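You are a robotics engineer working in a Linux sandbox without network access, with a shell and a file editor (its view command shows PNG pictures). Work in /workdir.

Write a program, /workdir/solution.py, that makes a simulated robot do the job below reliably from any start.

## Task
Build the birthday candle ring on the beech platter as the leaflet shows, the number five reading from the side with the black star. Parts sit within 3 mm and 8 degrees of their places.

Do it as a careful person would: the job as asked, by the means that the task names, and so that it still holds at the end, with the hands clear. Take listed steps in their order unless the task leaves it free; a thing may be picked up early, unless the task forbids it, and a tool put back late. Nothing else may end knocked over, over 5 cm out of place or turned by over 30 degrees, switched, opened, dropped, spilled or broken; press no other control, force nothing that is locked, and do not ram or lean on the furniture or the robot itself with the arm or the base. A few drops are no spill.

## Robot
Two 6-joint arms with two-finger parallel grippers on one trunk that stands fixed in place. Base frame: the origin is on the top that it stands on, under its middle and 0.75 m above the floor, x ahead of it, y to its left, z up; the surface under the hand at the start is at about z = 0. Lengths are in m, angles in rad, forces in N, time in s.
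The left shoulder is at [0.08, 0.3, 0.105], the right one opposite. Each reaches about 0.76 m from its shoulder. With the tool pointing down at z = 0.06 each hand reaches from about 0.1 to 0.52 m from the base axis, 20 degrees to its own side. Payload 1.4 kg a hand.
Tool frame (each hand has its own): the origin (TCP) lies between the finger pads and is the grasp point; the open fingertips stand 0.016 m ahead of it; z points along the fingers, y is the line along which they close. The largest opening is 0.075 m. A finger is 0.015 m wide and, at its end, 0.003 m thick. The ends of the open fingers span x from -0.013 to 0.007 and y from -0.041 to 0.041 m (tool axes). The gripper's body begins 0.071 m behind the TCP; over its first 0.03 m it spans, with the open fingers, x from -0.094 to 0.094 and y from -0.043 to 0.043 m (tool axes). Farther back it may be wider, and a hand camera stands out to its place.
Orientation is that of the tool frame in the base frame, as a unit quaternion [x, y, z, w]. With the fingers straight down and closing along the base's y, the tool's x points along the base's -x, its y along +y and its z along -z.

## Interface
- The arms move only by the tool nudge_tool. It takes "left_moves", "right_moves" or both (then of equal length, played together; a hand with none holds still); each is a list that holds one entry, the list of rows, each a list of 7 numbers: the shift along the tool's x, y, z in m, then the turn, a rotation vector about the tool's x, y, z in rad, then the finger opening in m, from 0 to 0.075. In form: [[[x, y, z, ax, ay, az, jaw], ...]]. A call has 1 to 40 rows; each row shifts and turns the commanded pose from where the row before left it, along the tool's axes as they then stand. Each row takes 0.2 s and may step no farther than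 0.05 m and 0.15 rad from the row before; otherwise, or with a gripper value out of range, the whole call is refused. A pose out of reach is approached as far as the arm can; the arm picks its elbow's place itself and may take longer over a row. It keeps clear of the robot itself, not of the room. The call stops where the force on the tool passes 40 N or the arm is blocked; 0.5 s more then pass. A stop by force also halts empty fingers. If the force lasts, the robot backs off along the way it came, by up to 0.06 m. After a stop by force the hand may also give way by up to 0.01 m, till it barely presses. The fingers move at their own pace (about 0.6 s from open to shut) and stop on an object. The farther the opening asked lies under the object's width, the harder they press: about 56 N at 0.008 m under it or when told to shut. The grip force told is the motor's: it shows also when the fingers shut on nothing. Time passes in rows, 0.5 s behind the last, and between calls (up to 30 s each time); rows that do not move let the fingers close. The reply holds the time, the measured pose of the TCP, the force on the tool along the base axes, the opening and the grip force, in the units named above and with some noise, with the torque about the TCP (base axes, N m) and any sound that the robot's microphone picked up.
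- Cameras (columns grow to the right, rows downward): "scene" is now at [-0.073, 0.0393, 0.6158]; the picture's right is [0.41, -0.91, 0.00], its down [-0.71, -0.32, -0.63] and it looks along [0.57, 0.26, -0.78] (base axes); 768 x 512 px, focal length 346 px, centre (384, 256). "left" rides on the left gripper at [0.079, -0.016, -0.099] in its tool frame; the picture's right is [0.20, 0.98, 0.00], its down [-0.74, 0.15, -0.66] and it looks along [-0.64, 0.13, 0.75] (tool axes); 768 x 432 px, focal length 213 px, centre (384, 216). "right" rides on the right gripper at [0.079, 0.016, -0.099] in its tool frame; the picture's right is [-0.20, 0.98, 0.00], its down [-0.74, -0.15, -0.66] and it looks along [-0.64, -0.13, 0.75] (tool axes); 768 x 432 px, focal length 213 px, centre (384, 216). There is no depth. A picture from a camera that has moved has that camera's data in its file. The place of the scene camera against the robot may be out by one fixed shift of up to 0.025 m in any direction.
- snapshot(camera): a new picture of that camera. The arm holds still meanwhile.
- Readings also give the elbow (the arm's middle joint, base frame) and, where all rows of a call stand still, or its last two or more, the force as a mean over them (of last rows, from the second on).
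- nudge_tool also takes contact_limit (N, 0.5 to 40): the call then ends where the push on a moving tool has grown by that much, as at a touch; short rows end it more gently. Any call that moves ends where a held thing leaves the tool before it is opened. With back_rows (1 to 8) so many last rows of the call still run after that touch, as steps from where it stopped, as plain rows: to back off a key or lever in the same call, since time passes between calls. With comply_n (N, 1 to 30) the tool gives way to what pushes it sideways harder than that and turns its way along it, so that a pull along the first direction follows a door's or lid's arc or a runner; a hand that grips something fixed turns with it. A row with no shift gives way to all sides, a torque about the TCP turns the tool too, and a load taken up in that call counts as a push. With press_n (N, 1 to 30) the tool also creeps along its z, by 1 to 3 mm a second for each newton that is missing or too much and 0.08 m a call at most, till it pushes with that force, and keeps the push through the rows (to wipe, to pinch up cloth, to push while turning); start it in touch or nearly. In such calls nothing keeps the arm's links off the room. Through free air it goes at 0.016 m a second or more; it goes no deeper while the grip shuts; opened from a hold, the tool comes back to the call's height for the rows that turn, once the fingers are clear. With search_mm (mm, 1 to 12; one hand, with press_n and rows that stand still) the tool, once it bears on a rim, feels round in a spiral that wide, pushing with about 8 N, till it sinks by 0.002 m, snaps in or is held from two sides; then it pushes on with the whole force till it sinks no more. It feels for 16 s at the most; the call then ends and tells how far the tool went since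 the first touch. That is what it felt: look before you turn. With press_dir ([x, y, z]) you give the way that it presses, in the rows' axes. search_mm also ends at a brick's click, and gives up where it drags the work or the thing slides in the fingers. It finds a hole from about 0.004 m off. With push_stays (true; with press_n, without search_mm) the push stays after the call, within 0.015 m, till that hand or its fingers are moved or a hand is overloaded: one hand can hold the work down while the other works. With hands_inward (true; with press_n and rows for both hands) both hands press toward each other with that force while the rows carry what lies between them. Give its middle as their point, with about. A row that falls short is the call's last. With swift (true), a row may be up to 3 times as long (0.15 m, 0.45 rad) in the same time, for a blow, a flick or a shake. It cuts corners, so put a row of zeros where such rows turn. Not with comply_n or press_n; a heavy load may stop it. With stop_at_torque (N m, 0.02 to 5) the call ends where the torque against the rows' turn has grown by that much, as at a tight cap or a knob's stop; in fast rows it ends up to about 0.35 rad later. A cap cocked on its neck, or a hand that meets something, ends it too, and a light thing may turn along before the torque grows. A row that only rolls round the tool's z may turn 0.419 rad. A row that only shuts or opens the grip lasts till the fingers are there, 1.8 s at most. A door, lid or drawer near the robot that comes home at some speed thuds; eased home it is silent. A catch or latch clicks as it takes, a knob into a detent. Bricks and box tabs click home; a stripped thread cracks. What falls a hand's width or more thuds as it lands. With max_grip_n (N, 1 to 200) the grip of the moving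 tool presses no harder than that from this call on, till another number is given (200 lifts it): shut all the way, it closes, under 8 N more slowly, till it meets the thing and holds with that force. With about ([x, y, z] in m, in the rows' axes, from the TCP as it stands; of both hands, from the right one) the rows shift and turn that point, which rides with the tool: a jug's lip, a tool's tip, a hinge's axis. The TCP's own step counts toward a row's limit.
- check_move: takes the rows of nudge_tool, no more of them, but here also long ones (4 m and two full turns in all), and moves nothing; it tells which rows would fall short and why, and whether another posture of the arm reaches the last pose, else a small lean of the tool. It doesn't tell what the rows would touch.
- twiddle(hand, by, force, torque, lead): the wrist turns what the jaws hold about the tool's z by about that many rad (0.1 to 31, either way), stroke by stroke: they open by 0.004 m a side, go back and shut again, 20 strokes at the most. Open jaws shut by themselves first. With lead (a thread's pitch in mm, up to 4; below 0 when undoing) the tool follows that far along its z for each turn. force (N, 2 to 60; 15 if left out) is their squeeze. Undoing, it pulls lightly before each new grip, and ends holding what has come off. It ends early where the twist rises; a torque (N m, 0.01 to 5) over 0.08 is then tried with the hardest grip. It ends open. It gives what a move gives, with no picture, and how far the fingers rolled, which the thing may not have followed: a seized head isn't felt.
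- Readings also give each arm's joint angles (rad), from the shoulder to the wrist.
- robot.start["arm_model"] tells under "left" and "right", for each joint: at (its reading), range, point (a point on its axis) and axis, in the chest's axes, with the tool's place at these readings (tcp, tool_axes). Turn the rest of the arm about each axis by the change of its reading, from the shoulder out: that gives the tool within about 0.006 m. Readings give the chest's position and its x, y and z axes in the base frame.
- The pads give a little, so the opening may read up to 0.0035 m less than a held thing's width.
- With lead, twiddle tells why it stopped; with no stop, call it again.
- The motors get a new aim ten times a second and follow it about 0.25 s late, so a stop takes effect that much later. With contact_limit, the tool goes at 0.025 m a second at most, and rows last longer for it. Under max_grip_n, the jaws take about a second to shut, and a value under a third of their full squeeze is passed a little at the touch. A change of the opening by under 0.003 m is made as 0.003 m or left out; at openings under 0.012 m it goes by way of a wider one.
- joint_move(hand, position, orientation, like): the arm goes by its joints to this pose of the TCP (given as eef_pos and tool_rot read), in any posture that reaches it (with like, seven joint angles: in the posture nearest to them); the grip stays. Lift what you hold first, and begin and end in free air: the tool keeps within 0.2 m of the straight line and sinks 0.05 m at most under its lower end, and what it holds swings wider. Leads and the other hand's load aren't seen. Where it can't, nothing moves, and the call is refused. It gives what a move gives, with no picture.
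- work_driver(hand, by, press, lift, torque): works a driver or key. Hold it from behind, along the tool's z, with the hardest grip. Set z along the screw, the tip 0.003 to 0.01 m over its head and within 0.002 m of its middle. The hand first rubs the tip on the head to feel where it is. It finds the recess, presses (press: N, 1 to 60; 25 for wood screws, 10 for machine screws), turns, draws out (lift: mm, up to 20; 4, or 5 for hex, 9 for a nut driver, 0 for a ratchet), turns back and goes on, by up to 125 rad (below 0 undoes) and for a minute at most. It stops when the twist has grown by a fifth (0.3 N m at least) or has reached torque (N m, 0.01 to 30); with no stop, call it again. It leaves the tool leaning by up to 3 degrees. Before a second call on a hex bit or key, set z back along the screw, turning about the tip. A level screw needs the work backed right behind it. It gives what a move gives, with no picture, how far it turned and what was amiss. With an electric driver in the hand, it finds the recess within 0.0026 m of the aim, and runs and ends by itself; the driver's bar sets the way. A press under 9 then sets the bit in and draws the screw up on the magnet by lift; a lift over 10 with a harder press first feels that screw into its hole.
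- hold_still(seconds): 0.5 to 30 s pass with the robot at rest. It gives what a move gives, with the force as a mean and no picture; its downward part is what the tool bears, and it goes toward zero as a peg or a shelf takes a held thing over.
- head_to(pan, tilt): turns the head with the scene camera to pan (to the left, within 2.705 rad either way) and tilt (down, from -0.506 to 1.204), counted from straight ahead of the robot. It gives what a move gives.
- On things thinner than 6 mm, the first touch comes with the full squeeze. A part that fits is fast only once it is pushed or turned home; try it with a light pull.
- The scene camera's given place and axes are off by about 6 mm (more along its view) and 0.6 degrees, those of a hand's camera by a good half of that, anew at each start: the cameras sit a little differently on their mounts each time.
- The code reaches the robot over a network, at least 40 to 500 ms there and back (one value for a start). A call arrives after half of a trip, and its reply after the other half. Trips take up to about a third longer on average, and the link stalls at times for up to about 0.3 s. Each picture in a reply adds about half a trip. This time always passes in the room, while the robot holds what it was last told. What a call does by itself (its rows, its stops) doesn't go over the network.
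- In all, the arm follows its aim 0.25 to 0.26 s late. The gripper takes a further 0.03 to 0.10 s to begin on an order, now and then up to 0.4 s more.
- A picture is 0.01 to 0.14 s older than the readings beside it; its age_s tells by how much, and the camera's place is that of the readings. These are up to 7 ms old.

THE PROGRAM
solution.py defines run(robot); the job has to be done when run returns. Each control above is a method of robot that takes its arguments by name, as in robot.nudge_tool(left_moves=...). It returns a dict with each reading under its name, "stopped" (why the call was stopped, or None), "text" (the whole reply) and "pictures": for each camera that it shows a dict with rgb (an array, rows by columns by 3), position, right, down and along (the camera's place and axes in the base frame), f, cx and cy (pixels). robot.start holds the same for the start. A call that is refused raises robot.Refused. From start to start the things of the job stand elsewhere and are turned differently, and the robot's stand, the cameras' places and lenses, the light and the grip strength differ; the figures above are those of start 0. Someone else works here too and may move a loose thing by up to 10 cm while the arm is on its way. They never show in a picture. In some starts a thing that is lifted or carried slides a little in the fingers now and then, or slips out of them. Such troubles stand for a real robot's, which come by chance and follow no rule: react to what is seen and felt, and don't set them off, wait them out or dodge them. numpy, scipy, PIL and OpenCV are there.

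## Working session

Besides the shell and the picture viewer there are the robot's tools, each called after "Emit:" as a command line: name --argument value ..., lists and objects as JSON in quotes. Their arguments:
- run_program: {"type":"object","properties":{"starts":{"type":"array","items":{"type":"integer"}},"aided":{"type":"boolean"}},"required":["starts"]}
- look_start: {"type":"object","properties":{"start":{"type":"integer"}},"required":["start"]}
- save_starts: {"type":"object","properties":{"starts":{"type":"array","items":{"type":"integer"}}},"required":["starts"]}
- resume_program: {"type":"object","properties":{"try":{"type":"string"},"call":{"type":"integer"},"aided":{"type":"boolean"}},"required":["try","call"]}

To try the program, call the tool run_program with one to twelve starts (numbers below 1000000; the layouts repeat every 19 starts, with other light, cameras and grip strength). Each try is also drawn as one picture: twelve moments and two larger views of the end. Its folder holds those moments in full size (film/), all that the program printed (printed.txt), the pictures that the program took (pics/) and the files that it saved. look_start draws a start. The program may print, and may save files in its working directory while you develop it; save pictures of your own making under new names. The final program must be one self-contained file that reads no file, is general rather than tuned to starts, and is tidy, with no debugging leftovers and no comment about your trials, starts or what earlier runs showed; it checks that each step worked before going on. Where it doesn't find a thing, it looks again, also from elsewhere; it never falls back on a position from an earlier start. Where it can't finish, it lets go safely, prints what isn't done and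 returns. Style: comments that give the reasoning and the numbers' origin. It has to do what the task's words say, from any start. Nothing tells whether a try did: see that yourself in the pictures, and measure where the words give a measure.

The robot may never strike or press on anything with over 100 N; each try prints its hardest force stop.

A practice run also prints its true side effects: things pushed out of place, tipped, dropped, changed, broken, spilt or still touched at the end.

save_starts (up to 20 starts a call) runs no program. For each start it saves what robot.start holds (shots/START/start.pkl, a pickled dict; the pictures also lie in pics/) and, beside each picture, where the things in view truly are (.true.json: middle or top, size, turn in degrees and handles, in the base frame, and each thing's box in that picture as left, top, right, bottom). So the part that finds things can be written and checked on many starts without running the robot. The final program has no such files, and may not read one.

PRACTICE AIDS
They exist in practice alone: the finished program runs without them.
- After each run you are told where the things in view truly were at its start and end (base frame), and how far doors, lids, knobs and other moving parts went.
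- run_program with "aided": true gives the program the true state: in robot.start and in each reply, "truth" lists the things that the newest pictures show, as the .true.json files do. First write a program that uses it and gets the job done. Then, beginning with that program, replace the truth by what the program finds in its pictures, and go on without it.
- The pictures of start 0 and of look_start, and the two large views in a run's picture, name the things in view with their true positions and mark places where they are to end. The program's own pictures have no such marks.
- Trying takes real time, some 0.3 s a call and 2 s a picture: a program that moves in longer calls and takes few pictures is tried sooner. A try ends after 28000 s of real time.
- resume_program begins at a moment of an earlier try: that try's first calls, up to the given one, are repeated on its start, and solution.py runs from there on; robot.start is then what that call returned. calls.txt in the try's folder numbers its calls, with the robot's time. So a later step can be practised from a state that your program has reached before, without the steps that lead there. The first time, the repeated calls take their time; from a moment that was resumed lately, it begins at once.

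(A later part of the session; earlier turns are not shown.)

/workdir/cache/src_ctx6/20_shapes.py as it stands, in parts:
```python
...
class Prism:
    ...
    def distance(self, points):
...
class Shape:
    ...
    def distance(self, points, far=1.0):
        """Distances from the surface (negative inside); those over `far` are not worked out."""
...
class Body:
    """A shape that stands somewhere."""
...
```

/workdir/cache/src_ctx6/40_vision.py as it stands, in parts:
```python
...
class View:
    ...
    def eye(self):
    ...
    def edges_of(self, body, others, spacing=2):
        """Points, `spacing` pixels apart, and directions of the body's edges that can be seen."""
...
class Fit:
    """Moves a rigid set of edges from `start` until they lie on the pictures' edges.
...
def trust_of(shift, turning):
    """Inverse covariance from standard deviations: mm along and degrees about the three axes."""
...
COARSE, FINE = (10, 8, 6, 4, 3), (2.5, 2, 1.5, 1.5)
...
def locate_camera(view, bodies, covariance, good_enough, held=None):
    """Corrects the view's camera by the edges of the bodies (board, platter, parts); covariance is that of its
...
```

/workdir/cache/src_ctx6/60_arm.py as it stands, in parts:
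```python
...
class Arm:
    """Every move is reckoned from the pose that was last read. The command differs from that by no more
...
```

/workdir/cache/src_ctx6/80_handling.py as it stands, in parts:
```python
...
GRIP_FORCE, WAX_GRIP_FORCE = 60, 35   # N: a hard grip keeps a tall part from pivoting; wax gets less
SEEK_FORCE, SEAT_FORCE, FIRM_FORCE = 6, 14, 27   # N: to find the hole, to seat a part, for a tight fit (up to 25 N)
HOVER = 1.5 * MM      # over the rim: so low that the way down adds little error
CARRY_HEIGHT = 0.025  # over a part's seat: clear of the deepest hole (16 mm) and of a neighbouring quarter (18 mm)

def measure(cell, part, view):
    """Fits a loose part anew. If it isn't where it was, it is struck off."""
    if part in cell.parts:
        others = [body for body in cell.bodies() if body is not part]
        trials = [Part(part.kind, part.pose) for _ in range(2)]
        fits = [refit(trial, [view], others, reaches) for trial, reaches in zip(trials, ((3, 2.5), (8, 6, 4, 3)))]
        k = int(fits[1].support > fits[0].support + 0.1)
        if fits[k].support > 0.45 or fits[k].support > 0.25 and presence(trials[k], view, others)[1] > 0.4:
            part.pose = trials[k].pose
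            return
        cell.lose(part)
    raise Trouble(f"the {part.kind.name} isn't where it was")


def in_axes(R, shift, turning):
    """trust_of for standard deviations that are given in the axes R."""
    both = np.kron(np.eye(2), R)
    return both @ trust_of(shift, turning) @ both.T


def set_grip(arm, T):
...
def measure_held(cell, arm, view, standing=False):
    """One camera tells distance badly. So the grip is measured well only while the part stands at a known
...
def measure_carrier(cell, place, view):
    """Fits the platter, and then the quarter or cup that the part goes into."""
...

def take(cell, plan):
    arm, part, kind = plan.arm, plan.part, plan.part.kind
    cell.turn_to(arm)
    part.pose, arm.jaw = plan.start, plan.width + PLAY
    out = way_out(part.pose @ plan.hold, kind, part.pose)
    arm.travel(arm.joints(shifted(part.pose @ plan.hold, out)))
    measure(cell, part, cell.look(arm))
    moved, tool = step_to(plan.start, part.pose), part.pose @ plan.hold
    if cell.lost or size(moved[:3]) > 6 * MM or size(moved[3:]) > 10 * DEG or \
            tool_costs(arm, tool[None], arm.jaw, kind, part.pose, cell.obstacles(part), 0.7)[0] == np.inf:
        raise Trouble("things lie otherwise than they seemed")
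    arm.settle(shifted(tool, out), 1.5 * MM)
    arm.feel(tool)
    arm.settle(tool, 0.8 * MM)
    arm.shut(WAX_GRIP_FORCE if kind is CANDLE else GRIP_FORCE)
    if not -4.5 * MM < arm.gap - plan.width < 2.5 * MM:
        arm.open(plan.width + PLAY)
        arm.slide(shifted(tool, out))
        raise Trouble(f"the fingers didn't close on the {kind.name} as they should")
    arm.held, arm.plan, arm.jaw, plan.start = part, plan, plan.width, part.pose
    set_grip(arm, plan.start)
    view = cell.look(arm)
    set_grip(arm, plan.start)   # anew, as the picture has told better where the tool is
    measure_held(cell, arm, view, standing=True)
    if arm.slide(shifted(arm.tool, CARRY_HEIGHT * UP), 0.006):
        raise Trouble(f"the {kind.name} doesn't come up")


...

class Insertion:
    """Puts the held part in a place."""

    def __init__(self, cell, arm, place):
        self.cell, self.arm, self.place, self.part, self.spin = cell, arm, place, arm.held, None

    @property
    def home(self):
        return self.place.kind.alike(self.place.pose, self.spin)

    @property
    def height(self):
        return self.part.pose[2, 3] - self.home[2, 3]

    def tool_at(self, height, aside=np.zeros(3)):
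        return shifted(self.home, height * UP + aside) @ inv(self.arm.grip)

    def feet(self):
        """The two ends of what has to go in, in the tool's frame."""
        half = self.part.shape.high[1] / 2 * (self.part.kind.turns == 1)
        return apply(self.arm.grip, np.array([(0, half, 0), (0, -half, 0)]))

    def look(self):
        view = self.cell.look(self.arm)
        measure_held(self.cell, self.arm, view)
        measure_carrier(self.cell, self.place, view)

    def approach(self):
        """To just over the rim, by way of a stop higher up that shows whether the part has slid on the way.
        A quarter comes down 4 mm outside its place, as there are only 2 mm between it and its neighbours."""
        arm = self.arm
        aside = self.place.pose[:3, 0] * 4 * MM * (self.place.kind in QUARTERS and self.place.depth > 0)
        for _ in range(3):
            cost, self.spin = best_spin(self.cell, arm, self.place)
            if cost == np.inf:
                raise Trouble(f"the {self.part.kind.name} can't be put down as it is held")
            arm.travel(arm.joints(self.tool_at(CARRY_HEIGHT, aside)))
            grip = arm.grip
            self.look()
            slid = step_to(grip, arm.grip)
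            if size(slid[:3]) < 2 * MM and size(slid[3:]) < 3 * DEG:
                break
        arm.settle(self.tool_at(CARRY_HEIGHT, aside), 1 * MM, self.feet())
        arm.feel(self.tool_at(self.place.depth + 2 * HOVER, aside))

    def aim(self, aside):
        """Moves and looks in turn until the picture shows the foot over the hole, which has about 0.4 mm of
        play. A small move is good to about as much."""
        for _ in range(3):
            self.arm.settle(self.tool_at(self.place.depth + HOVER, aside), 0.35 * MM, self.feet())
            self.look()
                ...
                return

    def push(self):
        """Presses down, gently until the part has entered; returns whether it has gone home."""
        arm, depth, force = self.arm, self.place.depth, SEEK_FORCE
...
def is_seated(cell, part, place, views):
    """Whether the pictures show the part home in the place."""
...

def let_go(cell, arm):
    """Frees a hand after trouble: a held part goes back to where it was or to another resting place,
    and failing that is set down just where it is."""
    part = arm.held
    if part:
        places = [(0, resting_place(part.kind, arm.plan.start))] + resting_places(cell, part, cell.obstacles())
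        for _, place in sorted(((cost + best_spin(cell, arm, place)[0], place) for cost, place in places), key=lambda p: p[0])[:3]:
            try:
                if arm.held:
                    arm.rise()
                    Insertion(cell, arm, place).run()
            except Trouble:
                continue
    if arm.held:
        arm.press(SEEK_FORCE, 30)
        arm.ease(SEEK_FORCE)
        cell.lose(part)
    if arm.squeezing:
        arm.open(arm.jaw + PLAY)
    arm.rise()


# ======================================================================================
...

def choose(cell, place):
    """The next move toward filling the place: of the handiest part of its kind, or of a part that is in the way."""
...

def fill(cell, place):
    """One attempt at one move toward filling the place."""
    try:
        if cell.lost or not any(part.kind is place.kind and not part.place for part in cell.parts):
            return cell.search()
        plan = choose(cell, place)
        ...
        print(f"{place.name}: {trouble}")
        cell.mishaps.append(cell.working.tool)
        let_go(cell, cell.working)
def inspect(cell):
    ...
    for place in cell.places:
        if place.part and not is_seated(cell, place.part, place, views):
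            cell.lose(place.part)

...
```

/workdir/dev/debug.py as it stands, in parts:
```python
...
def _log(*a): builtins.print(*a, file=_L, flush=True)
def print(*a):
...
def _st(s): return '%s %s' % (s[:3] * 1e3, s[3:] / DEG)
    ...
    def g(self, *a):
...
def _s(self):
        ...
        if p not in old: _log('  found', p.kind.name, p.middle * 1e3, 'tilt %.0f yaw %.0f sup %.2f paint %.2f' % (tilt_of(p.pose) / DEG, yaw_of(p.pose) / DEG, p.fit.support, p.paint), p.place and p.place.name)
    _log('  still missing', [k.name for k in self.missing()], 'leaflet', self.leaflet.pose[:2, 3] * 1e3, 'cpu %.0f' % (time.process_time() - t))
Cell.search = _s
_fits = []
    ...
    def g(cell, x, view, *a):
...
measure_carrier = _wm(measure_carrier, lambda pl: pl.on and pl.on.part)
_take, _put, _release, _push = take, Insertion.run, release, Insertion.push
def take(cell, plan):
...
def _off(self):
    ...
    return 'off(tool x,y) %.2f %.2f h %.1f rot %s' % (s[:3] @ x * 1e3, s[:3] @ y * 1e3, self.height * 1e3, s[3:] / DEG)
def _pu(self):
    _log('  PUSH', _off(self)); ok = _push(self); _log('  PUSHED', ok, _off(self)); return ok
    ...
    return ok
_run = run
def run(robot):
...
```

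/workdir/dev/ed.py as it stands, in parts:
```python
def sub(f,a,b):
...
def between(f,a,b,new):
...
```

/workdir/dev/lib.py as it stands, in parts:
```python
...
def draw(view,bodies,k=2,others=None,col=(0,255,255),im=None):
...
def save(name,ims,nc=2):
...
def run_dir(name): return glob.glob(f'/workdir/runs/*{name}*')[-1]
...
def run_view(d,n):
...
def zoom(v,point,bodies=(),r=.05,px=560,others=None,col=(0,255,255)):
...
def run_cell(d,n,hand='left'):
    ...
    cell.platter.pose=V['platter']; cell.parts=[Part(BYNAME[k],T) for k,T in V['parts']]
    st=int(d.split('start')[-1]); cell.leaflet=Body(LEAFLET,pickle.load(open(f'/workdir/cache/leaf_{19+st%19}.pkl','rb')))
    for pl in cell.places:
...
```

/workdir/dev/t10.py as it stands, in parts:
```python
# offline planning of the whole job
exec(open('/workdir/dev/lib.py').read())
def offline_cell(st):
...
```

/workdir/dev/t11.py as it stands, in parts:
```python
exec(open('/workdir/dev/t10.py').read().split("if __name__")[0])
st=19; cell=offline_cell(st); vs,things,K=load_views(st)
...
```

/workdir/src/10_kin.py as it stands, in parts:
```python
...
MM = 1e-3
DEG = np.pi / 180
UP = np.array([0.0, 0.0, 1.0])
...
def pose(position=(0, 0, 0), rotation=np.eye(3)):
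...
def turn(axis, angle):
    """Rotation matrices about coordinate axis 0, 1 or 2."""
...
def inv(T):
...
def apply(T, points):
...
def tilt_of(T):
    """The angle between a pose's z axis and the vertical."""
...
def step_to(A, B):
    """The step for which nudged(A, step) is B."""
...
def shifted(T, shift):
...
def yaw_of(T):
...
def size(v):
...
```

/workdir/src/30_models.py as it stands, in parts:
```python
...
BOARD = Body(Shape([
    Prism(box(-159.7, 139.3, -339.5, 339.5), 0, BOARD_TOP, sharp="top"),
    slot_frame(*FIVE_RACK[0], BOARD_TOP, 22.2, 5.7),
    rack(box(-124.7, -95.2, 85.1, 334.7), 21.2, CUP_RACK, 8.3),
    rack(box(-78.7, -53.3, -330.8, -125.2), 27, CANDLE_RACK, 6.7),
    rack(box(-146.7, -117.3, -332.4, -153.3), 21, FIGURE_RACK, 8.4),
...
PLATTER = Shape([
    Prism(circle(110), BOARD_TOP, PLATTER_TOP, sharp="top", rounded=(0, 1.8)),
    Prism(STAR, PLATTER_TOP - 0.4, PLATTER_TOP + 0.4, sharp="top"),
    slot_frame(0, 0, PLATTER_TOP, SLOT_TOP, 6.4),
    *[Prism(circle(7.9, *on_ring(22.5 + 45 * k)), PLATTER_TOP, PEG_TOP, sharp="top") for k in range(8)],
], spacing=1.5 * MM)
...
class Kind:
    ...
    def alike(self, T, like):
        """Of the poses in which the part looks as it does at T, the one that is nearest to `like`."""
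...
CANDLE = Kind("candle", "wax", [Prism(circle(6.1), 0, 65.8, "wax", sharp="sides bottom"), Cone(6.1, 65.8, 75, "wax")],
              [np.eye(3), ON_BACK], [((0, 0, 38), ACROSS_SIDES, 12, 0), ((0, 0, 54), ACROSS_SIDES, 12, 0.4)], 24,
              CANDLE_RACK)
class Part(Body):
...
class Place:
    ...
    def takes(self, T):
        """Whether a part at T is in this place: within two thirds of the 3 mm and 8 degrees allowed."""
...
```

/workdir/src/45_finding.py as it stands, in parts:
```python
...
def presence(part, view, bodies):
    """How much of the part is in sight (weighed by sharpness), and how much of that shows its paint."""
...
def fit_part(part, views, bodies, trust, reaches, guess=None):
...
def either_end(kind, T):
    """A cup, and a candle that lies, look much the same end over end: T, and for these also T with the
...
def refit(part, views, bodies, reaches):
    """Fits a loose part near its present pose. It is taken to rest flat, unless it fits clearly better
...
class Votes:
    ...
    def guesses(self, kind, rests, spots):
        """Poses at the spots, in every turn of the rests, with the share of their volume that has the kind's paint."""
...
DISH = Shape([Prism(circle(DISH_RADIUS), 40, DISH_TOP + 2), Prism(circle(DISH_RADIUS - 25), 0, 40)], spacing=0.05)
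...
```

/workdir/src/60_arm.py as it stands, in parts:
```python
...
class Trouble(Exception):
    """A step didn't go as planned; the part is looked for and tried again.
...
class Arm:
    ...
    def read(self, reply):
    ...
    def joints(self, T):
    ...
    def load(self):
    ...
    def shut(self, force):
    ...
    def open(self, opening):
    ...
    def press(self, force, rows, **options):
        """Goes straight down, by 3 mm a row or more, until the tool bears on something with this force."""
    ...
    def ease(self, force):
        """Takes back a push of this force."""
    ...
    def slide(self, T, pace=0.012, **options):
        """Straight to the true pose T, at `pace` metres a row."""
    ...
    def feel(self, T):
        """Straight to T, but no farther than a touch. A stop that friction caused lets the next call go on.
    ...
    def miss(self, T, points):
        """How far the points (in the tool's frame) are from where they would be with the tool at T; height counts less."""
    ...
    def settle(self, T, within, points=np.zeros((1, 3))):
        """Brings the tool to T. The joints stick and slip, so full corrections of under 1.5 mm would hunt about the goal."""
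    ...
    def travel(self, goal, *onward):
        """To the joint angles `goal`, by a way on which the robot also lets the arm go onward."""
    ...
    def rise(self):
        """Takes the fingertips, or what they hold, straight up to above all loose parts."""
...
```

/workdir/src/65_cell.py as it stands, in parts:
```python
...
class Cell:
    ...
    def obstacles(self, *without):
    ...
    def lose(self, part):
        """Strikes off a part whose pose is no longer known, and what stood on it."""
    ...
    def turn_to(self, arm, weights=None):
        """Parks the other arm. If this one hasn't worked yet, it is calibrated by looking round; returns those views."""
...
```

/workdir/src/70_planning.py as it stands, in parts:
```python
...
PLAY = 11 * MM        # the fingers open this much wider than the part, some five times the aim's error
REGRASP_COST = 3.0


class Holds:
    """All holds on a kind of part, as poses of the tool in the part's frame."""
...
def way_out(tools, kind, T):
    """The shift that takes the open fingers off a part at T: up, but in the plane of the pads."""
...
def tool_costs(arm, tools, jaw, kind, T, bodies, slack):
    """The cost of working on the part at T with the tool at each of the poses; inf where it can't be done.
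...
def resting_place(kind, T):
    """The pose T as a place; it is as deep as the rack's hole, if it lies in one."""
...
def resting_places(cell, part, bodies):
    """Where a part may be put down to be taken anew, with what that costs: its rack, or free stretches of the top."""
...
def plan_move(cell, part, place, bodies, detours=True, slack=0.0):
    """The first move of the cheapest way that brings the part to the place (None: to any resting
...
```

```bash
cd /workdir && cat > /tmp/e4.py <<'E'
exec(open('/workdir/dev/ed.py').read())
F='80_handling.py'
between(F,'SEEK_FORCE, SEAT','HOVER =','''SEEK_FORCE, SEAT_FORCE, FIRM_FORCE = 7, 14, 27   # N: to find the hole, to seat a part, for a tight fit (up to 25 N)
''')
between(F,'def measure(cell','def in_axes','''def measure(cell, part, view):
    """Fits a loose part anew. If it isn't where it was, it is struck off."""
    if part in cell.parts:
        others, best = [body for body in cell.bodies() if body is not part], None
        for T in either_end(part.kind, part.pose):
            for reaches in ((3, 2.5), (8, 6, 4, 3)):
                trial = Part(part.kind, T)
                support = refit(trial, [view], others, reaches).support
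                if best is None or support > best[0] + 0.1:   # it takes a clearly better fit to overturn what is known
                    best = support, trial
        if best[0] > 0.45 or best[0] > 0.25 and presence(best[1], view, others)[1] > 0.4:
            part.pose = best[1].pose
            return
        cell.lose(part)
    raise Trouble(f"the {part.kind.name} isn't where it was")


''')
between(F,'def take(cell','class Insertion','''def grasp(cell, plan, tool):
    """Goes down from over the part to this pose of the tool, closes, and measures how the part sits in the hand."""
    arm, part, start = plan.arm, plan.part, plan.part.pose
    arm.settle(shifted(tool, way_out(tool, part.kind, start)), 1.5 * MM)
    arm.feel(tool)
    arm.settle(tool, 0.8 * MM)
    arm.shut(WAX_GRIP_FORCE if part.kind is CANDLE else GRIP_FORCE)
    if not -4.5 * MM < arm.gap - plan.width < 2.5 * MM:
        arm.open(plan.width + PLAY)
        arm.slide(shifted(tool, way_out(tool, part.kind, start)))
        raise Trouble(f"the fingers didn't close on the {part.kind.name} as they should")
    arm.held, arm.plan, arm.jaw = part, plan, plan.width
    set_grip(arm, start)
    view = cell.look(arm)
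    set_grip(arm, start)   # anew, as the picture has told better where the tool is
    measure_held(cell, arm, view, standing=True)


def take(cell, plan):
    arm, part, kind = plan.arm, plan.part, plan.part.kind
    cell.turn_to(arm)
    part.pose, arm.jaw, arm.target = plan.start, plan.width + PLAY, plan.start @ plan.hold
    arm.travel(arm.joints(shifted(arm.target, way_out(arm.target, kind, part.pose))), arm.joints(arm.target))
    measure(cell, part, cell.look(arm))
    moved, tool = step_to(plan.start, part.pose), part.pose @ plan.hold
    if cell.lost or size(moved[:3]) > 6 * MM or size(moved[3:]) > 10 * DEG or \\
            tool_costs(arm, tool[None], arm.jaw, kind, part.pose, cell.obstacles(part), LAST_SLACK)[0] == np.inf:
        raise Trouble("things lie otherwise than they seemed")
    plan.start = part.pose
    grasp(cell, plan, tool)
    if arm.slide(shifted(arm.tool, CARRY_HEIGHT * UP), 0.006):
        raise Trouble(f"the {kind.name} doesn't come up")


def best_spin(cell, arm, place):
    """The cost and pose of the held part's best way to stand in the place, with the grip as it truly is."""
    poses = place.pose @ place.kind.spins
    costs = tool_costs(arm, poses @ inv(arm.grip), arm.jaw + PLAY, place.kind, poses[0], cell.obstacles(), LAST_SLACK)
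    return costs.min(), poses[costs.argmin()]


def seen_pose(cell, kind, guesses, views):
    """Where the pictures show a part that should stand in a hole at one of the guesses; None if they don't, or
    show it upside down. Seated parts have a support of 0.6 and more, chance likenesses stay under 0.5."""
    bodies = [body for body in cell.bodies() if all(size(body.pose[:3, 3] - T[:3, 3]) > 1e-6 for T in guesses)]
    fits = [max((fit_part(Part(kind, either_end(kind, T)[end]), views, bodies, trust_of((0.3, 0.3, 3), (1, 1, 4)), (4, 3) + FINE)
                 for T in guesses), key=lambda fit: fit.support) for end in (0, -1)]
    return fits[0].pose if fits[0].support > max(0.5, fits[1].support - 0.03) else None


''')
sub(F,'''            arm.travel(arm.joints(self.tool_at(CARRY_HEIGHT, aside)))
''','''            arm.target = self.tool_at(0)
            arm.travel(arm.joints(self.tool_at(CARRY_HEIGHT, aside)), arm.joints(arm.target))
''')
between(F,'    def push(self)','def let_go(','''    @property
    def has_entered(self):
        """A foot that is thought to be up to 3 mm in may still stand on the rim."""
        return self.height < max(self.place.depth - 4 * MM, 2.5 * MM)

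    def sink(self, force):
        """Presses down until the part sinks no more."""
        for _ in range(4):
            before = self.height
            self.arm.press(force, 6)
            if self.height < 0 or before - self.height < 0.7 * MM:
                return

    def learn_from_rim(self):
        """While the foot stands on the rim, its height is known. That settles what one camera tells badly,
        the distance: the part is shifted along the line of sight to that height and fitted there."""
        arm, small = self.arm, self.part.kind not in QUARTERS   # perspective does this for the big quarters
        view = self.cell.look(arm)
        measure_carrier(self.cell, self.place, view)
        if small:
            sight = self.part.pose[:3, 3] - view.eye
            set_grip(arm, shifted(self.part.pose, sight * np.clip(self.place.depth - self.height, -4 * MM, 4 * MM) / sight[2]))
        measure_held(self.cell, arm, view, standing=small)

    def drive_home(self):
        """Presses harder on a part that has entered, and returns that force. The wrist is soft, so a tipped
        hand also pushes sideways: it presses no harder than needed."""
        tipped, force = tilt_of(self.arm.tool) < 155 * DEG, SEEK_FORCE
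        for harder in (SEAT_FORCE,) if tipped else (SEAT_FORCE, FIRM_FORCE):
            if self.height > 1 * MM or force == SEEK_FORCE and not tipped:
                force = harder
                self.sink(force)
        return force

    def push(self, insist):
        """Presses down, gently until the part has entered; returns whether it has.
        insist: with a good aim, press harder on the rim as well."""
        force = SEEK_FORCE
        self.sink(force)
        if self.place.depth and not self.has_entered:
            self.learn_from_rim()
            if insist and self.arm.miss(self.tool_at(self.height), self.feet()) < 0.6 * MM:
                force = SEAT_FORCE
                self.sink(force)
        if self.place.depth and self.has_entered:
            force = max(force, self.drive_home())
        self.arm.ease(force)
        return self.has_entered and self.arm.miss(self.tool_at(self.height), self.feet()) < 5 * MM   # else it slid off

    def lift_to(self, height):
        self.arm.slide(shifted(self.arm.tool, (height - self.height) * UP), 0.004)

    def run(self):
        over_hole = False
        for attempt in range(10):
            try:
                if not over_hole:
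                    self.approach()
                # If true aim doesn't do it, the aim goes round the hole in a widening spiral.
                self.aim(0.4 * MM * np.sqrt(max(attempt - 2, 0)) * turn(2, 2.4 * attempt)[:, 0])
            except Contact:
                if attempt > 2:
                    raise
                over_hole = False
                self.lift_to(CARRY_HEIGHT + 5 * MM)
                continue
            if self.push(attempt > 2) or not self.place.depth:
                return self.release()
            over_hole = not self.has_entered
            self.lift_to(self.place.depth + HOVER if over_hole else CARRY_HEIGHT)
        raise Trouble(f"the {self.part.kind.name} doesn't go in")

    def release(self):
        """Lets go, draws back and sees whether the part stands in the place; if that isn't sure, it is struck
        off. A part that has jammed half way squares itself when let go, and is taken again and pressed home."""
        cell, arm, place, part = self.cell, self.arm, self.place, self.part
        try:
            for attempt in range(3):
                proud = self.height if self.height > 2 * MM else 0
                arm.open(arm.jaw + PLAY)
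                part.pose = self.home
                arm.slide(shifted(arm.tool, way_out(arm.tool, part.kind, shifted(part.pose, proud * UP))), 0.008)
                view = cell.look(arm)
                if place not in cell.places:
                    return measure(cell, part, view)
                measure_carrier(cell, place, view)
                part.pose = self.home
                seen = seen_pose(cell, part.kind, [shifted(self.home, h * UP) for h in {0, proud / 2, proud}], [view])
                if part not in cell.parts or seen is None:
                    break
                if place.takes(seen):
                    part.pose = fit_part(part, [view], cell.bodies(), trust_of((0.7, 0.7, 0.1), (0.2, 0.2, 3)), FINE).pose
                    place.part, part.place = part, place
                    return
                if attempt == 2 or seen[2, 3] < self.home[2, 3] + 1.5 * MM:
                    break
                part.pose = seen
                grasp(cell, arm.plan, seen @ inv(arm.grip))
                self.sink(SEEK_FORCE)
                arm.ease(self.drive_home())
            raise Trouble("it isn't seen to stand as it should")
        except Trouble:
            if not arm.held:
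                cell.lose(part)
            raise


''')
between(F,'def let_go(','# =====','''def let_go(cell, arm):
    """Frees a hand after trouble: a held part goes back to where it was or to another resting place,
    and failing that is set down just where it is."""
    part = arm.held
    if part:
        places = [(0, resting_place(part.kind, arm.plan.start))] + resting_places(cell, part, cell.obstacles())
        for _, place in sorted(((cost + best_spin(cell, arm, place)[0], place) for cost, place in places), key=lambda p: p[0])[:3]:
            if arm.held:
                with suppress(Trouble):
                    arm.rise()
                    Insertion(cell, arm, place).run()
    if arm.held:
        with suppress(Trouble):
            arm.press(SEEK_FORCE, 30)
            arm.ease(SEEK_FORCE)
        cell.lose(part)
    if arm.squeezing:
        arm.open(arm.jaw + PLAY)
    arm.rise()


''')
between(F,'def choose(','def fill(','''def cheapest(cell, parts, place, without=(), **options):
    plans = [plan_move(cell, part, place, cell.obstacles(part, *without), **options) for part in parts]
    return min((plan for plan in plans if plan), key=lambda plan: plan.cost, default=None)


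def choose(cell, place):
    """The next move toward filling the place: of the handiest part of its kind, or of a part that is in the way."""
    loose = [part for part in cell.parts if not part.place]
    skin = apply(place.pose, place.kind.skin)
    blocking = [part for part in loose if part.distance(skin, 0.01).min() < 2 * MM]
    fitting = [part for part in loose if part.kind is place.kind and all(other is part for other in blocking)]
    plan = cheapest(cell, fitting, place, detours=False)
    if not plan or plan.cost > 2 * REGRASP_COST + 1:
        plan = cheapest(cell, fitting, place) or cheapest(cell, fitting, place, slack=MORE_SLACK)
    if not plan and not blocking:   # the fewest of the nearest parts without which there would be a way
        ends = [place.pose[:3, 3]] + [part.middle for part in fitting]
        near = sorted((part for part in loose if part not in fitting), key=lambda part: size(ends - part.middle).min())
        blocking = next((near[:count][::-1] for count in (1, 2, 3, 4)
                         if cheapest(cell, fitting, place, near[:count], slack=MORE_SLACK)), [])
    for part in blocking:
        plan = plan or cheapest(cell, [part], None) or cheapest(cell, [part], None, slack=MORE_SLACK)
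    if not plan:
        for part in fitting + blocking:   # they may lie otherwise than they seem
            cell.lose(part)
        raise Trouble(f"the hands can't get at the {place.kind.name}")
    return plan


''')
sub(F,'cell.mishaps.append(cell.working.tool)','cell.working.mishaps.append((cell.working.target, trouble.penalty))')
sub(F,'''    try:
        if cell.lost or not any(''','''    cell.working.target = np.eye(4)
    try:
        if cell.lost or not any(''')
sub(F,'''        if place.part and not is_seated(cell, place.part, place, views):
            cell.lose(place.part)''','''        if place.part:
            seen = seen_pose(cell, place.kind, [place.part.pose], views)
            if seen is None or not place.takes(seen):
                cell.lose(place.part)''')
sub('70_planning.py','''REGRASP_COST = 3.0
''','''REGRASP_COST = 3.0
# Shares of the safety margins that a plan may use up if there is no other, and that a move may use up once begun.
MORE_SLACK, LAST_SLACK = 0.5, 0.8
''')
E
python3 /tmp/e4.py; grep -n "def seen_pose" -A8 src/80_handling.py
```

```text
121:def seen_pose(cell, kind, guesses, views):
122-    """Where the pictures show a part that should stand in a hole at one of the guesses; None if they don't, or
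123-    show it upside down. Seated parts have a support of 0.6 and more, chance likenesses stay under 0.5."""
124-    bodies = [body for body in cell.bodies() if all(size(body.pose[:3, 3] - T[:3, 3]) > 1e-6 for T in guesses)]
125-    fits = [max((fit_part(Part(kind, either_end(kind, T)[end]), views, bodies, trust_of((0.3, 0.3, 3), (1, 1, 4)), (4, 3) + FINE)
126-                 for T in guesses), key=lambda fit: fit.support) for end in (0, -1)]
127-    return fits[0].pose if fits[0].support > max(0.5, fits[1].support - 0.03) else None
128-
129-
```

```bash
cd /workdir && cat > /tmp/e5.py <<'E'
exec(open('/workdir/dev/ed.py').read())
F='80_handling.py'
between(F,'def seen_pose','class Insertion','''def seen_pose(cell, part, guesses, views, least_support):
    """Where the pictures show a part that should stand in its hole at one of the guesses; None if they
    don't, or show it upside down."""
    others, trust = [body for body in cell.bodies() if body is not part], trust_of((0.3, 0.3, 3), (1, 1, 4))
    fits = [max((fit_part(Part(part.kind, T), views, others, trust, (4, 3) + FINE) for T in poses), key=lambda fit: fit.support)
            for poses in zip(*(either_end(part.kind, T) for T in guesses))]
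    return fits[0].pose if fits[0].support > max(least_support, fits[-1].support - 0.03) else None


''')
sub(F,'''seen = seen_pose(cell, part.kind, [shifted(self.home, h * UP) for h in {0, proud / 2, proud}], [view])''',
'''# From close by, a seated part has a support of 0.6 or more; chance likenesses stay under 0.5.
                seen = seen_pose(cell, part, [shifted(self.home, h * UP) for h in {0, proud / 2, proud}], [view], 0.5)''')
sub(F,'seen_pose(cell, place.kind, [place.part.pose], views)','seen_pose(cell, place.part, [place.part.pose], views, 0.35)')
D='/workdir/dev/debug.py'
sub(D,'_take, _put, _release, _push = take, Insertion.run, release, Insertion.push','_take, _put, _release, _push = take, Insertion.run, Insertion.release, Insertion.push')
between(D,'def _pu(self)','_run = run','''def _pu(self, insist):
    _log('  PUSH', _off(self)); ok = _push(self, insist); _log('  PUSHED', ok, _off(self)); return ok
Insertion.push = _pu
_rim = Insertion.learn_from_rim
def _ri(self):
    _log('  RIM', _off(self)); _rim(self); _log('  RIM learnt', _off(self))
Insertion.learn_from_rim = _ri
def _re(self):
    _log('RELEASE held-home', _st(step_to(self.home, self.part.pose))); _release(self)
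Insertion.release = _re
_is = seen_pose
def seen_pose(cell, part, guesses, views, least):
    del _fits[:]; T = _is(cell, part, guesses, views, least); f = _fits[0]
    _log('  seated', part.kind.name, T is not None, 'sup', ' '.join('%.2f' % g.support for g in _fits), 'n', f.count, _st(step_to(part.kind.alike(guesses[0], f.pose), f.pose if T is None else T)))
    if len(views) > 1:
        N = cell.platter.pose; q = place = part.place; chain = np.eye(4)
        while q.on: chain = q.seat @ chain; q = q.on
        m = step_to(place.kind.alike(N @ chain, f.pose), f.pose); _S.setdefault('worst', []).append((size(m[:3]) * 1e3, size(m[3:]) / DEG, place.name))
    return T
_barred = Arm.is_barred
def _b(self, path):
    r = _barred(self, path); _S['n'] += 1
    if r: _log('  BARRED', self.hand)
    return r
Arm.is_barred = _b
''')
sub(D,"'leaflet', self.leaflet.pose[:2, 3] * 1e3,","'leaflet', self.leaflet.pose[:2, 3] * 1e3, 'dish', self.dish.pose[:2, 3] * 1e3,")
sub('/workdir/dev/lib.py',"st=int(d.split('start')[-1]); cell.leaflet","st=int(d.split('start')[-1]); cell.dish=Body(DISH,pickle.load(open(f'/workdir/cache/dish_{19+st%19}.pkl','rb'))); cell.leaflet")
sub('/workdir/dev/t10.py',"    cell.leaflet=","    cell.dish=Body(DISH,pickle.load(open(f'cache/dish_{st}.pkl','rb'))); cell.leaflet=")
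E
python3 /tmp/e5.py; grep -n "carrier platter\|PUSH\|^PUT\|look c" runs/014_start76/log.txt | sed -n 8,50p | cut -c1-170; head -5 runs/014_start76/calls.txt | cut -c1-150
```

```text
20:  look c19 p9 sup0.64 n697 blur1.29 trim [ 0.5 -0.3  1.1] [-0.  -0.1 -0.1] cpu0.1 
21:  look c20 p10 sup0.73 n978 blur1.03 head cpu0.2 
23:  look c22 p11 sup0.77 n2179 blur1.22 trim [-0.6 -1.1  0.5] [-0.  -0.3 -0.1] cpu0.4 
25:  look c24 p12 sup0.68 n1845 blur1.26 trim [ 0.3 -1.2  0.4] [-0.1 -0.1  0. ] cpu0.4 
27:  look c26 p13 sup0.68 n1921 blur1.27 trim [-0.  -1.  -0.3] [-0.2  0.1  0. ] cpu0.3 
28:  look c27 p14 sup0.78 n1584 blur1.02 head cpu0.2 
51:  look c30 p15 sup0.69 n1746 blur1.22 trim [-1.2 -1.2  0.4] [-0.  -0.1 -0.3] cpu0.4 
57:  look c35 p16 sup0.68 n1452 blur1.22 trim [ 0.7 -0.3  1. ] [ 0.  -0.2 -0. ] cpu0.3 
60:PUT red quarter [53.8 53.7 29.2] rim 34.2
62:  look c38 p17 sup0.47 n1317 blur1.25 trim [0.2 1.9 1.1] [-0.1 -0.2  0.5] cpu0.3 
64:  easure_carrier platter [-0.6  0.4  0. ] [ 0.   0.  -0.5] sup 0.44 n 517 at [-0.6  0.3  0. ] tilt 0.0
73:  look c47 p18 sup0.54 n1230 blur1.26 trim [0.6 1.7 1.4] [-0.  -0.2  0.4] cpu0.2 
75:  easure_carrier platter [-0.1  0.2  0. ] [ 0.  0. -0.] sup 0.39 n 509 at [-0.7  0.4  0. ] tilt 0.0
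79:  look c51 p19 sup0.54 n1214 blur1.26 trim [0.6 1.9 1.3] [-0.  -0.2  0.4] cpu0.3 
81:  easure_carrier platter [ 0. -0.  0.] [ 0.   0.  -0.1] sup 0.39 n 506 at [-0.7  0.4  0. ] tilt 0.0
82:  PUSH off(tool x,y) 0.15 0.17 h 6.7 rot [-0.1 -0.1  0. ]
84:  look c53 p20 sup0.53 n1223 blur1.25 trim [0.7 1.7 1.5] [-0.1 -0.3  0.4] cpu0.2 
85:  easure_carrier platter [0. 0. 0.] [ 0.   0.  -0.1] sup 0.40 n 510 at [-0.7  0.4  0. ] tilt 0.0
89:  PUSHED False off(tool x,y) 0.14 -0.26 h 5.4 rot [-0.2  0.1  0.1]
91:  look c57 p21 sup0.53 n1225 blur1.25 trim [0.6 1.6 0.8] [-0.1 -0.2  0.4] cpu0.3 
93:  easure_carrier platter [0. 0. 0.] [0.  0.  0.1] sup 0.41 n 517 at [-0.6  0.4  0. ] tilt 0.0
94:  PUSH off(tool x,y) -0.20 0.12 h 7.2 rot [0.  0.2 0.1]
96:  look c59 p22 sup0.53 n1234 blur1.25 trim [0.7 1.5 1. ] [-0.1 -0.2  0.4] cpu0.3 
97:  easure_carrier platter [0. 0. 0.] [0. 0. 0.] sup 0.39 n 513 at [-0.6  0.5  0. ] tilt 0.0
101:  PUSHED False off(tool x,y) -0.22 -0.43 h 5.2 rot [0.1 0.3 0.1]
109:  look c69 p23 sup0.53 n1222 blur1.26 trim [0.3 1.2 0.2] [-0.1 -0.   0.3] cpu0.3 
111:  easure_carrier platter [0. 0. 0.] [0.  0.  0.1] sup 0.41 n 505 at [-0.6  0.5  0. ] tilt 0.0
112:  PUSH off(tool x,y) 0.40 -0.41 h 8.2 rot [-0.4 -0.2 -0.3]
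114:  look c71 p24 sup0.53 n1219 blur1.26 trim [0.7 0.6 1.1] [-0.1 -0.1  0.2] cpu0.2 
115:  easure_carrier platter [0. 0. 0.] [0.  0.  0.1] sup 0.40 n 504 at [-0.6  0.5  0. ] tilt 0.0
118:  PUSHED False off(tool x,y) 1.96 -0.24 h 5.9 rot [-0.3 -0.2 -0.3]
123:  look c77 p25 sup0.54 n1230 blur1.26 trim [0.2 0.5 0.4] [-0.1 -0.   0.2] cpu0.2 
125:  easure_carrier platter [-0.  -0.1  0. ] [ 0.   0.  -0.2] sup 0.41 n 513 at [-0.6  0.4  0. ] tilt 0.0
132:  look c84 p26 sup0.53 n1199 blur1.26 trim [-0.3  1.3  0.7] [0.1 0.1 0.3] cpu0.3 
134:  easure_carrier platter [ 0.1 -0.1  0. ] [0.  0.  0.3] sup 0.40 n 488 at [-0.5  0.3  0. ] tilt 0.0
141:  look c91 p27 sup0.41 n1197 blur1.27 trim [0.5 0.8 1.2] [-0.3 -1.2 -0.4] cpu1.7 
143:  easure_carrier platter [-2.5  1.2  0. ] [0.  0.  0.1] sup 0.37 n 491 at [-3.   1.4  0. ] tilt 0.0
144:  PUSH off(tool x,y) 5.39 2.67 h 7.3 rot [ 0.2 -0.6 -0.7]
146:  look c93 p28 sup0.44 n1198 blur1.25 trim [ 0.3 -0.1  1.8] [-0.1 -0.9 -0.1] cpu1.9 
147:  easure_carrier platter [0.  0.8 0. ] [0.  0.  0.2] sup 0.43 n 488 at [-2.9  2.2  0. ] tilt 0.0
150:  PUSHED False off(tool x,y) 6.08 0.23 h 5.3 rot [ 0.7  0.5 -0.6]
158:  look c102 p29 sup0.48 n1254 blur1.25 trim [0.3 0.4 0.3] [-0.1 -0.1  0.1] cpu0.3 
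160:  easure_carrier platter [2.2 0.2 0. ] [0.  0.  0.3] sup 0.51 n 520 at [-0.8  2.4  0. ] tilt 0.0
1 5.9 s nudge_tool
2 11.6 s nudge_tool
3 11.8 s snapshot
4 20.2 s nudge_tool
5 20.4 s snapshot
```

```bash
cd /workdir && cat > dev/z1.py <<'E'
exec(open('/workdir/dev/lib.py').read())
d=run_dir('014_start76'); ims=[]
for n in (11,12,13,15,16,17,19,24,29,31,33):
    v=run_view(d,n); cam=v.camera; parts=[p for p in v.parts]
    P=Body(PLATTER,np.eye(4)); B=[BOARD,P,*parts]
    def pf(T,sh,re): 
        return Fit([(v,*v.edges_of(Body(PLATTER,T),[BOARD,*parts]))],T,T,trust_of((sh,sh,.02),(.02,.02,sh/2)),re)
    a=pf(np.eye(4),1,(3,)+FINE); b=pf(np.eye(4),10,COARSE+FINE)
    class Hide(Body): pass
    # camera by board and loose parts only
    cov=np.linalg.inv(trust_of(2,.7)); f=locate_camera(v,B,cov,0,P) if v.held is None else None
    if f is None:
        import copy; S=copy.copy(v.held.shape); S.points=S.points[:0]; S.first=S.first[:0]; S.second=S.second[:0]; S.corner=S.corner[:0]; S.directions=S.directions[:0]
        f=locate_camera(v,[BOARD,P,Body(S,v.held.pose)]+[p for p in parts if p is not v.held],cov,0,P)
    c=pf(np.eye(4),10,COARSE+FINE); s=lambda f:'%.2f %s %.1f'%(f.support,f.pose[:2,3]*1e3,yaw_of(f.pose)/DEG)
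    print(n,'fine',s(a),'coarse',s(b),'| rest %.2f n%d'%(f.support,f.count),step_to(cam,v.camera)[:3]*1e3,s(c),c.count)
    if n in(13,19): v.camera=v.camera; ims.append(zoom(v,np.array([0,0,.03]),[P],.13,760,others=B))
save('z',ims)
E
python3 dev/z1.py
```

```text
11 fine 0.75 [-0.01 -0.14] -0.2 coarse 0.75 [-0.01 -0.14] -0.3 | rest 0.78 n1800 [ 0.03 -0.12 -0.01] 0.75 [-0.02 -0.21] -0.2 543
12 fine 0.74 [-0.02 -0.09] -0.0 coarse 0.73 [-0.02 -0.09] -0.0 | rest 0.67 n1440 [-0.27 -0.09 -0.21] 0.74 [-0.1  -0.11] -0.0 555
13 fine 0.73 [ 0.03 -0.03] 0.0 coarse 0.73 [ 0.03 -0.03] 0.0 | rest 0.67 n1551 [ 0.09  0.03 -0.03] 0.73 [0.04 0.04] 0.0 526
15 fine 0.00 [0. 0.] 0.0 coarse 0.00 [0. 0.] 0.0 | rest 0.69 n1756 [ 0.04 -0.04  0.02] 0.00 [0. 0.] 0.0 0
16 fine 0.00 [0. 0.] 0.0 coarse 0.00 [0. 0.] 0.0 | rest 0.68 n1447 [ 0.01 -0.    0.01] 0.00 [0. 0.] 0.0 0
17 fine 0.44 [-0.6  0.3] -0.5 coarse 0.47 [-0.6   1.97] 0.4 | rest 0.58 n881 [ 0.13  0.42 -0.06] 0.46 [-0.66  2.27] 0.3 518
19 fine 0.39 [-0.63  0.43] -0.6 coarse 0.46 [-0.62  2.32] 0.4 | rest 0.62 n795 [ 0.09  0.22 -0.21] 0.49 [-0.56  2.51] 0.3 509
24 fine 0.40 [-0.58  0.52] -0.5 coarse 0.47 [-0.53  2.44] 0.4 | rest 0.62 n802 [ 0.09  0.31 -0.35] 0.52 [-0.46  2.75] 0.3 504
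29 fine 0.40 [-0.71  0.15] -0.4 coarse 0.51 [-0.77  2.43] 0.2 | rest 0.62 n828 [0.25 0.27 0.02] 0.50 [-0.64  2.6 ] 0.2 518
31 fine 0.41 [-0.72  0.29] -0.1 coarse 0.52 [-0.76  2.49] 0.1 | rest 0.64 n785 [0.34 0.08 0.34] 0.49 [-0.62  2.39] 0.2 516
33 fine 0.00 [0. 0.] 0.0 coarse 0.00 [0. 0.] 0.0 | rest 0.75 n1194 [-0.13 -0.18  0.15] 0.00 [0. 0.] 0.0 0
```

View /workdir/v/z.png

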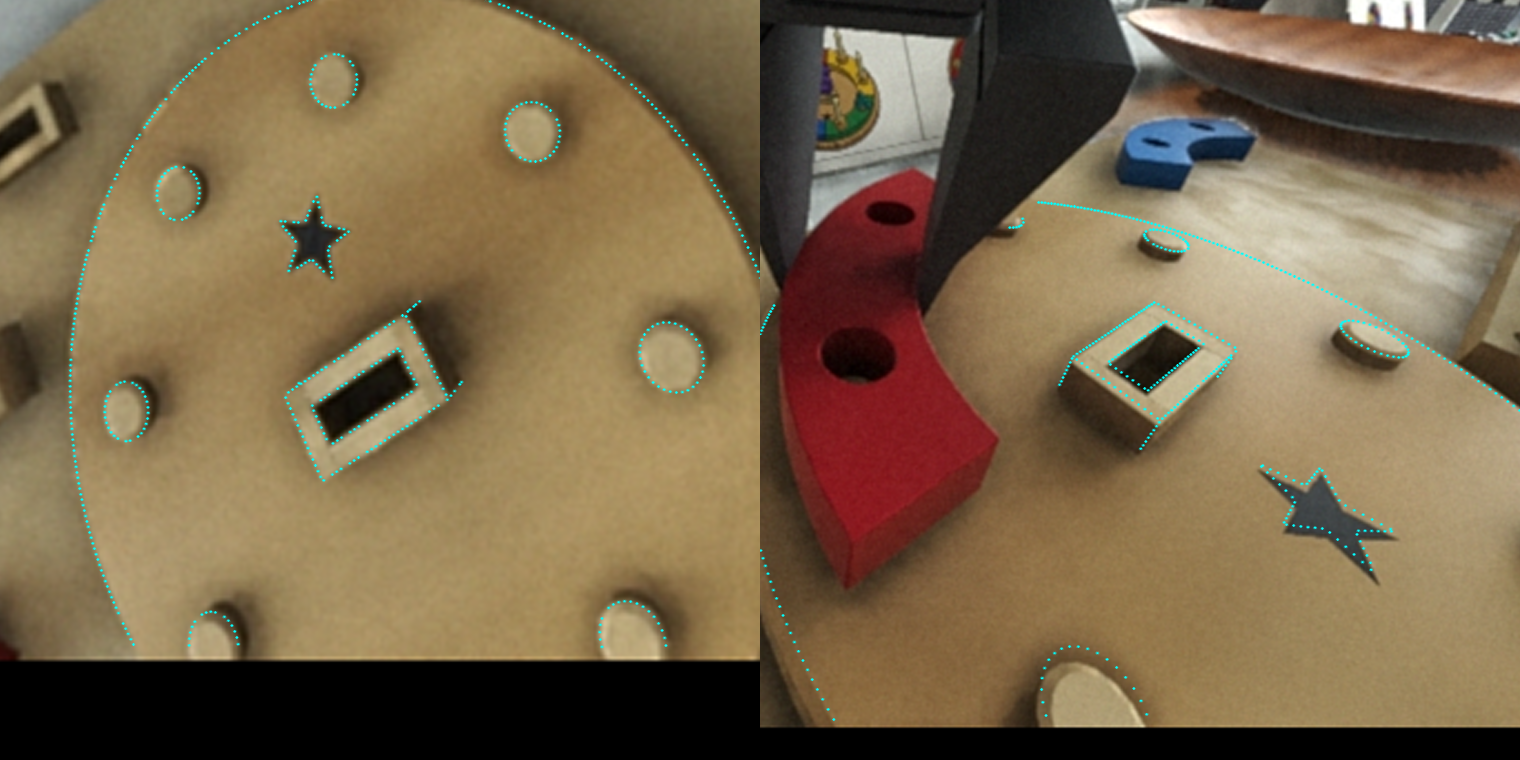

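```bash
cd /workdir && grep -i "platter" runs/014_start76/printed.txt | cut -c1-200 | head; grep "carrier platter" runs/014_start76/log.txt | tail -8 | cut -c1-150; cat > dev/z1.py <<'E'
exec(open('/workdir/dev/lib.py').read())
d=run_dir('014_start76'); ims=[]
for n in (17,19,24,31):
    v=run_view(d,n); cam=v.camera; parts=[p for p in v.parts]
    P=Body(PLATTER,np.eye(4)); B=[BOARD,P,*parts]
    f=Fit([(v,*v.edges_of(P,B))],np.eye(4),np.eye(4),trust_of(10,3),COARSE+FINE)
    print(n,'platter free %.2f'%f.support,step_to(np.eye(4),f.pose)[:3]*1e3,step_to(np.eye(4),f.pose)[3:]/DEG)
    v.camera=inv(f.pose)@cam
    for b in B:
        g=Fit([(v,*v.edges_of(b,B))],b.pose,b.pose,trust_of(.01,.01),(1.5,)); v.camera=cam; h=Fit([(v,*v.edges_of(b,B))],b.pose,b.pose,trust_of(.01,.01),(1.5,)); v.camera=inv(f.pose)@cam
        if g.count>25: print('    ',getattr(getattr(b,'kind',0),'name','kit'),g.count,'by platter %.2f  as was %.2f'%(g.support,h.support))
    if n==19: ims.append(draw(v,B,2)[::-1,::-1]); v.camera=cam; ims.append(draw(v,B,2)[::-1,::-1])
save('z',ims,1)
E
python3 dev/z1.py
```

```text
  easure_carrier platter [-0.  0.  0.] [0.  0.  0.1] sup 0.77 n 1323 at [-0.1 -0.   0. ] tilt 0.0
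  easure_carrier platter [-0. -0.  0.] [0. 0. 0.] sup 0.77 n 1332 at [-0.1 -0.   0. ] tilt 0.0
  easure_carrier platter [ 0. -0.  0.] [0. 0. 0.] sup 0.77 n 1413 at [-0.1 -0.   0. ] tilt 0.0
  easure_carrier platter [-0. -0.  0.] [ 0.   0.  -0.1] sup 0.77 n 1525 at [-0.1 -0.   0. ] tilt 0.0
  easure_carrier platter [0. 0. 0.] [ 0.  0. -0.] sup 0.77 n 1546 at [-0.1 -0.   0. ] tilt 0.0
  easure_carrier platter [0. 0. 0.] [ 0.  0. -0.] sup 0.77 n 1530 at [-0.1 -0.   0. ] tilt 0.0
  easure_carrier platter [-0.  0.  0.] [0. 0. 0.] sup 0.77 n 1541 at [-0.1  0.   0. ] tilt 0.0
  easure_carrier platter [ 0.1 -0.   0. ] [0. 0. 0.] sup 0.76 n 1507 at [-0.1 -0.   0. ] tilt 0.0
17 platter free 0.61 [-0.58  2.2   0.72] [-0.4  -0.15  0.27]
     kit 375 by platter 0.36  as was 0.55
     kit 516 by platter 0.62  as was 0.32
     red quarter 353 by platter 0.17  as was 0.71
     yellow quarter 318 by platter 0.14  as was 0.73
     blue quarter 172 by platter 0.37  as was 0.62
     candle 96 by platter 0.67  as was 0.32
     candle 51 by platter 0.45  as was 0.56
     candle 43 by platter 0.32  as was 0.21
     candle 47 by platter 0.34  as was 0.30
     candle 42 by platter 0.64  as was 0.26
19 platter free 0.58 [-0.7   2.37  0.82] [-0.46 -0.13  0.21]
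     kit 335 by platter 0.32  as was 0.65
     kit 508 by platter 0.58  as was 0.26
     red quarter 352 by platter 0.17  as was 0.74
     yellow quarter 282 by platter 0.17  as was 0.75
     blue quarter 156 by platter 0.28  as was 0.65
     candle 79 by platter 0.66  as was 0.25
     candle 45 by platter 0.37  as was 0.75
     candle 46 by platter 0.41  as was 0.32
     candle 42 by platter 0.40  as was 0.34
     candle 39 by platter 0.45  as was 0.42
24 platter free 0.60 [-0.62  2.46  0.81] [-0.5  -0.12  0.14]
     kit 324 by platter 0.36  as was 0.64
     kit 507 by platter 0.60  as was 0.26
     red quarter 358 by platter 0.15  as was 0.43
     yellow quarter 274 by platter 0.14  as was 0.76
     blue quarter 152 by platter 0.26  as was 0.63
     candle 80 by platter 0.65  as was 0.20
     candle 48 by platter 0.39  as was 0.78
     candle 42 by platter 0.25  as was 0.41
     candle 40 by platter 0.41  as was 0.37
     candle 36 by platter 0.41  as was 0.56
31 platter free 0.57 [-0.62  2.28  0.35] [-0.54 -0.31  0.09]
     kit 329 by platter 0.31  as was 0.60
     kit 512 by platter 0.57  as was 0.28
     red quarter 352 by platter 0.18  as was 0.73
     yellow quarter 287 by platter 0.20  as was 0.78
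     blue quarter 163 by platter 0.21  as was 0.67
     candle 74 by platter 0.58  as was 0.12
     candle 38 by platter 0.31  as was 0.76
     candle 41 by platter 0.42  as was 0.64
     candle 38 by platter 0.30  as was 0.31
     candle 32 by platter 0.23  as was 0.66
```

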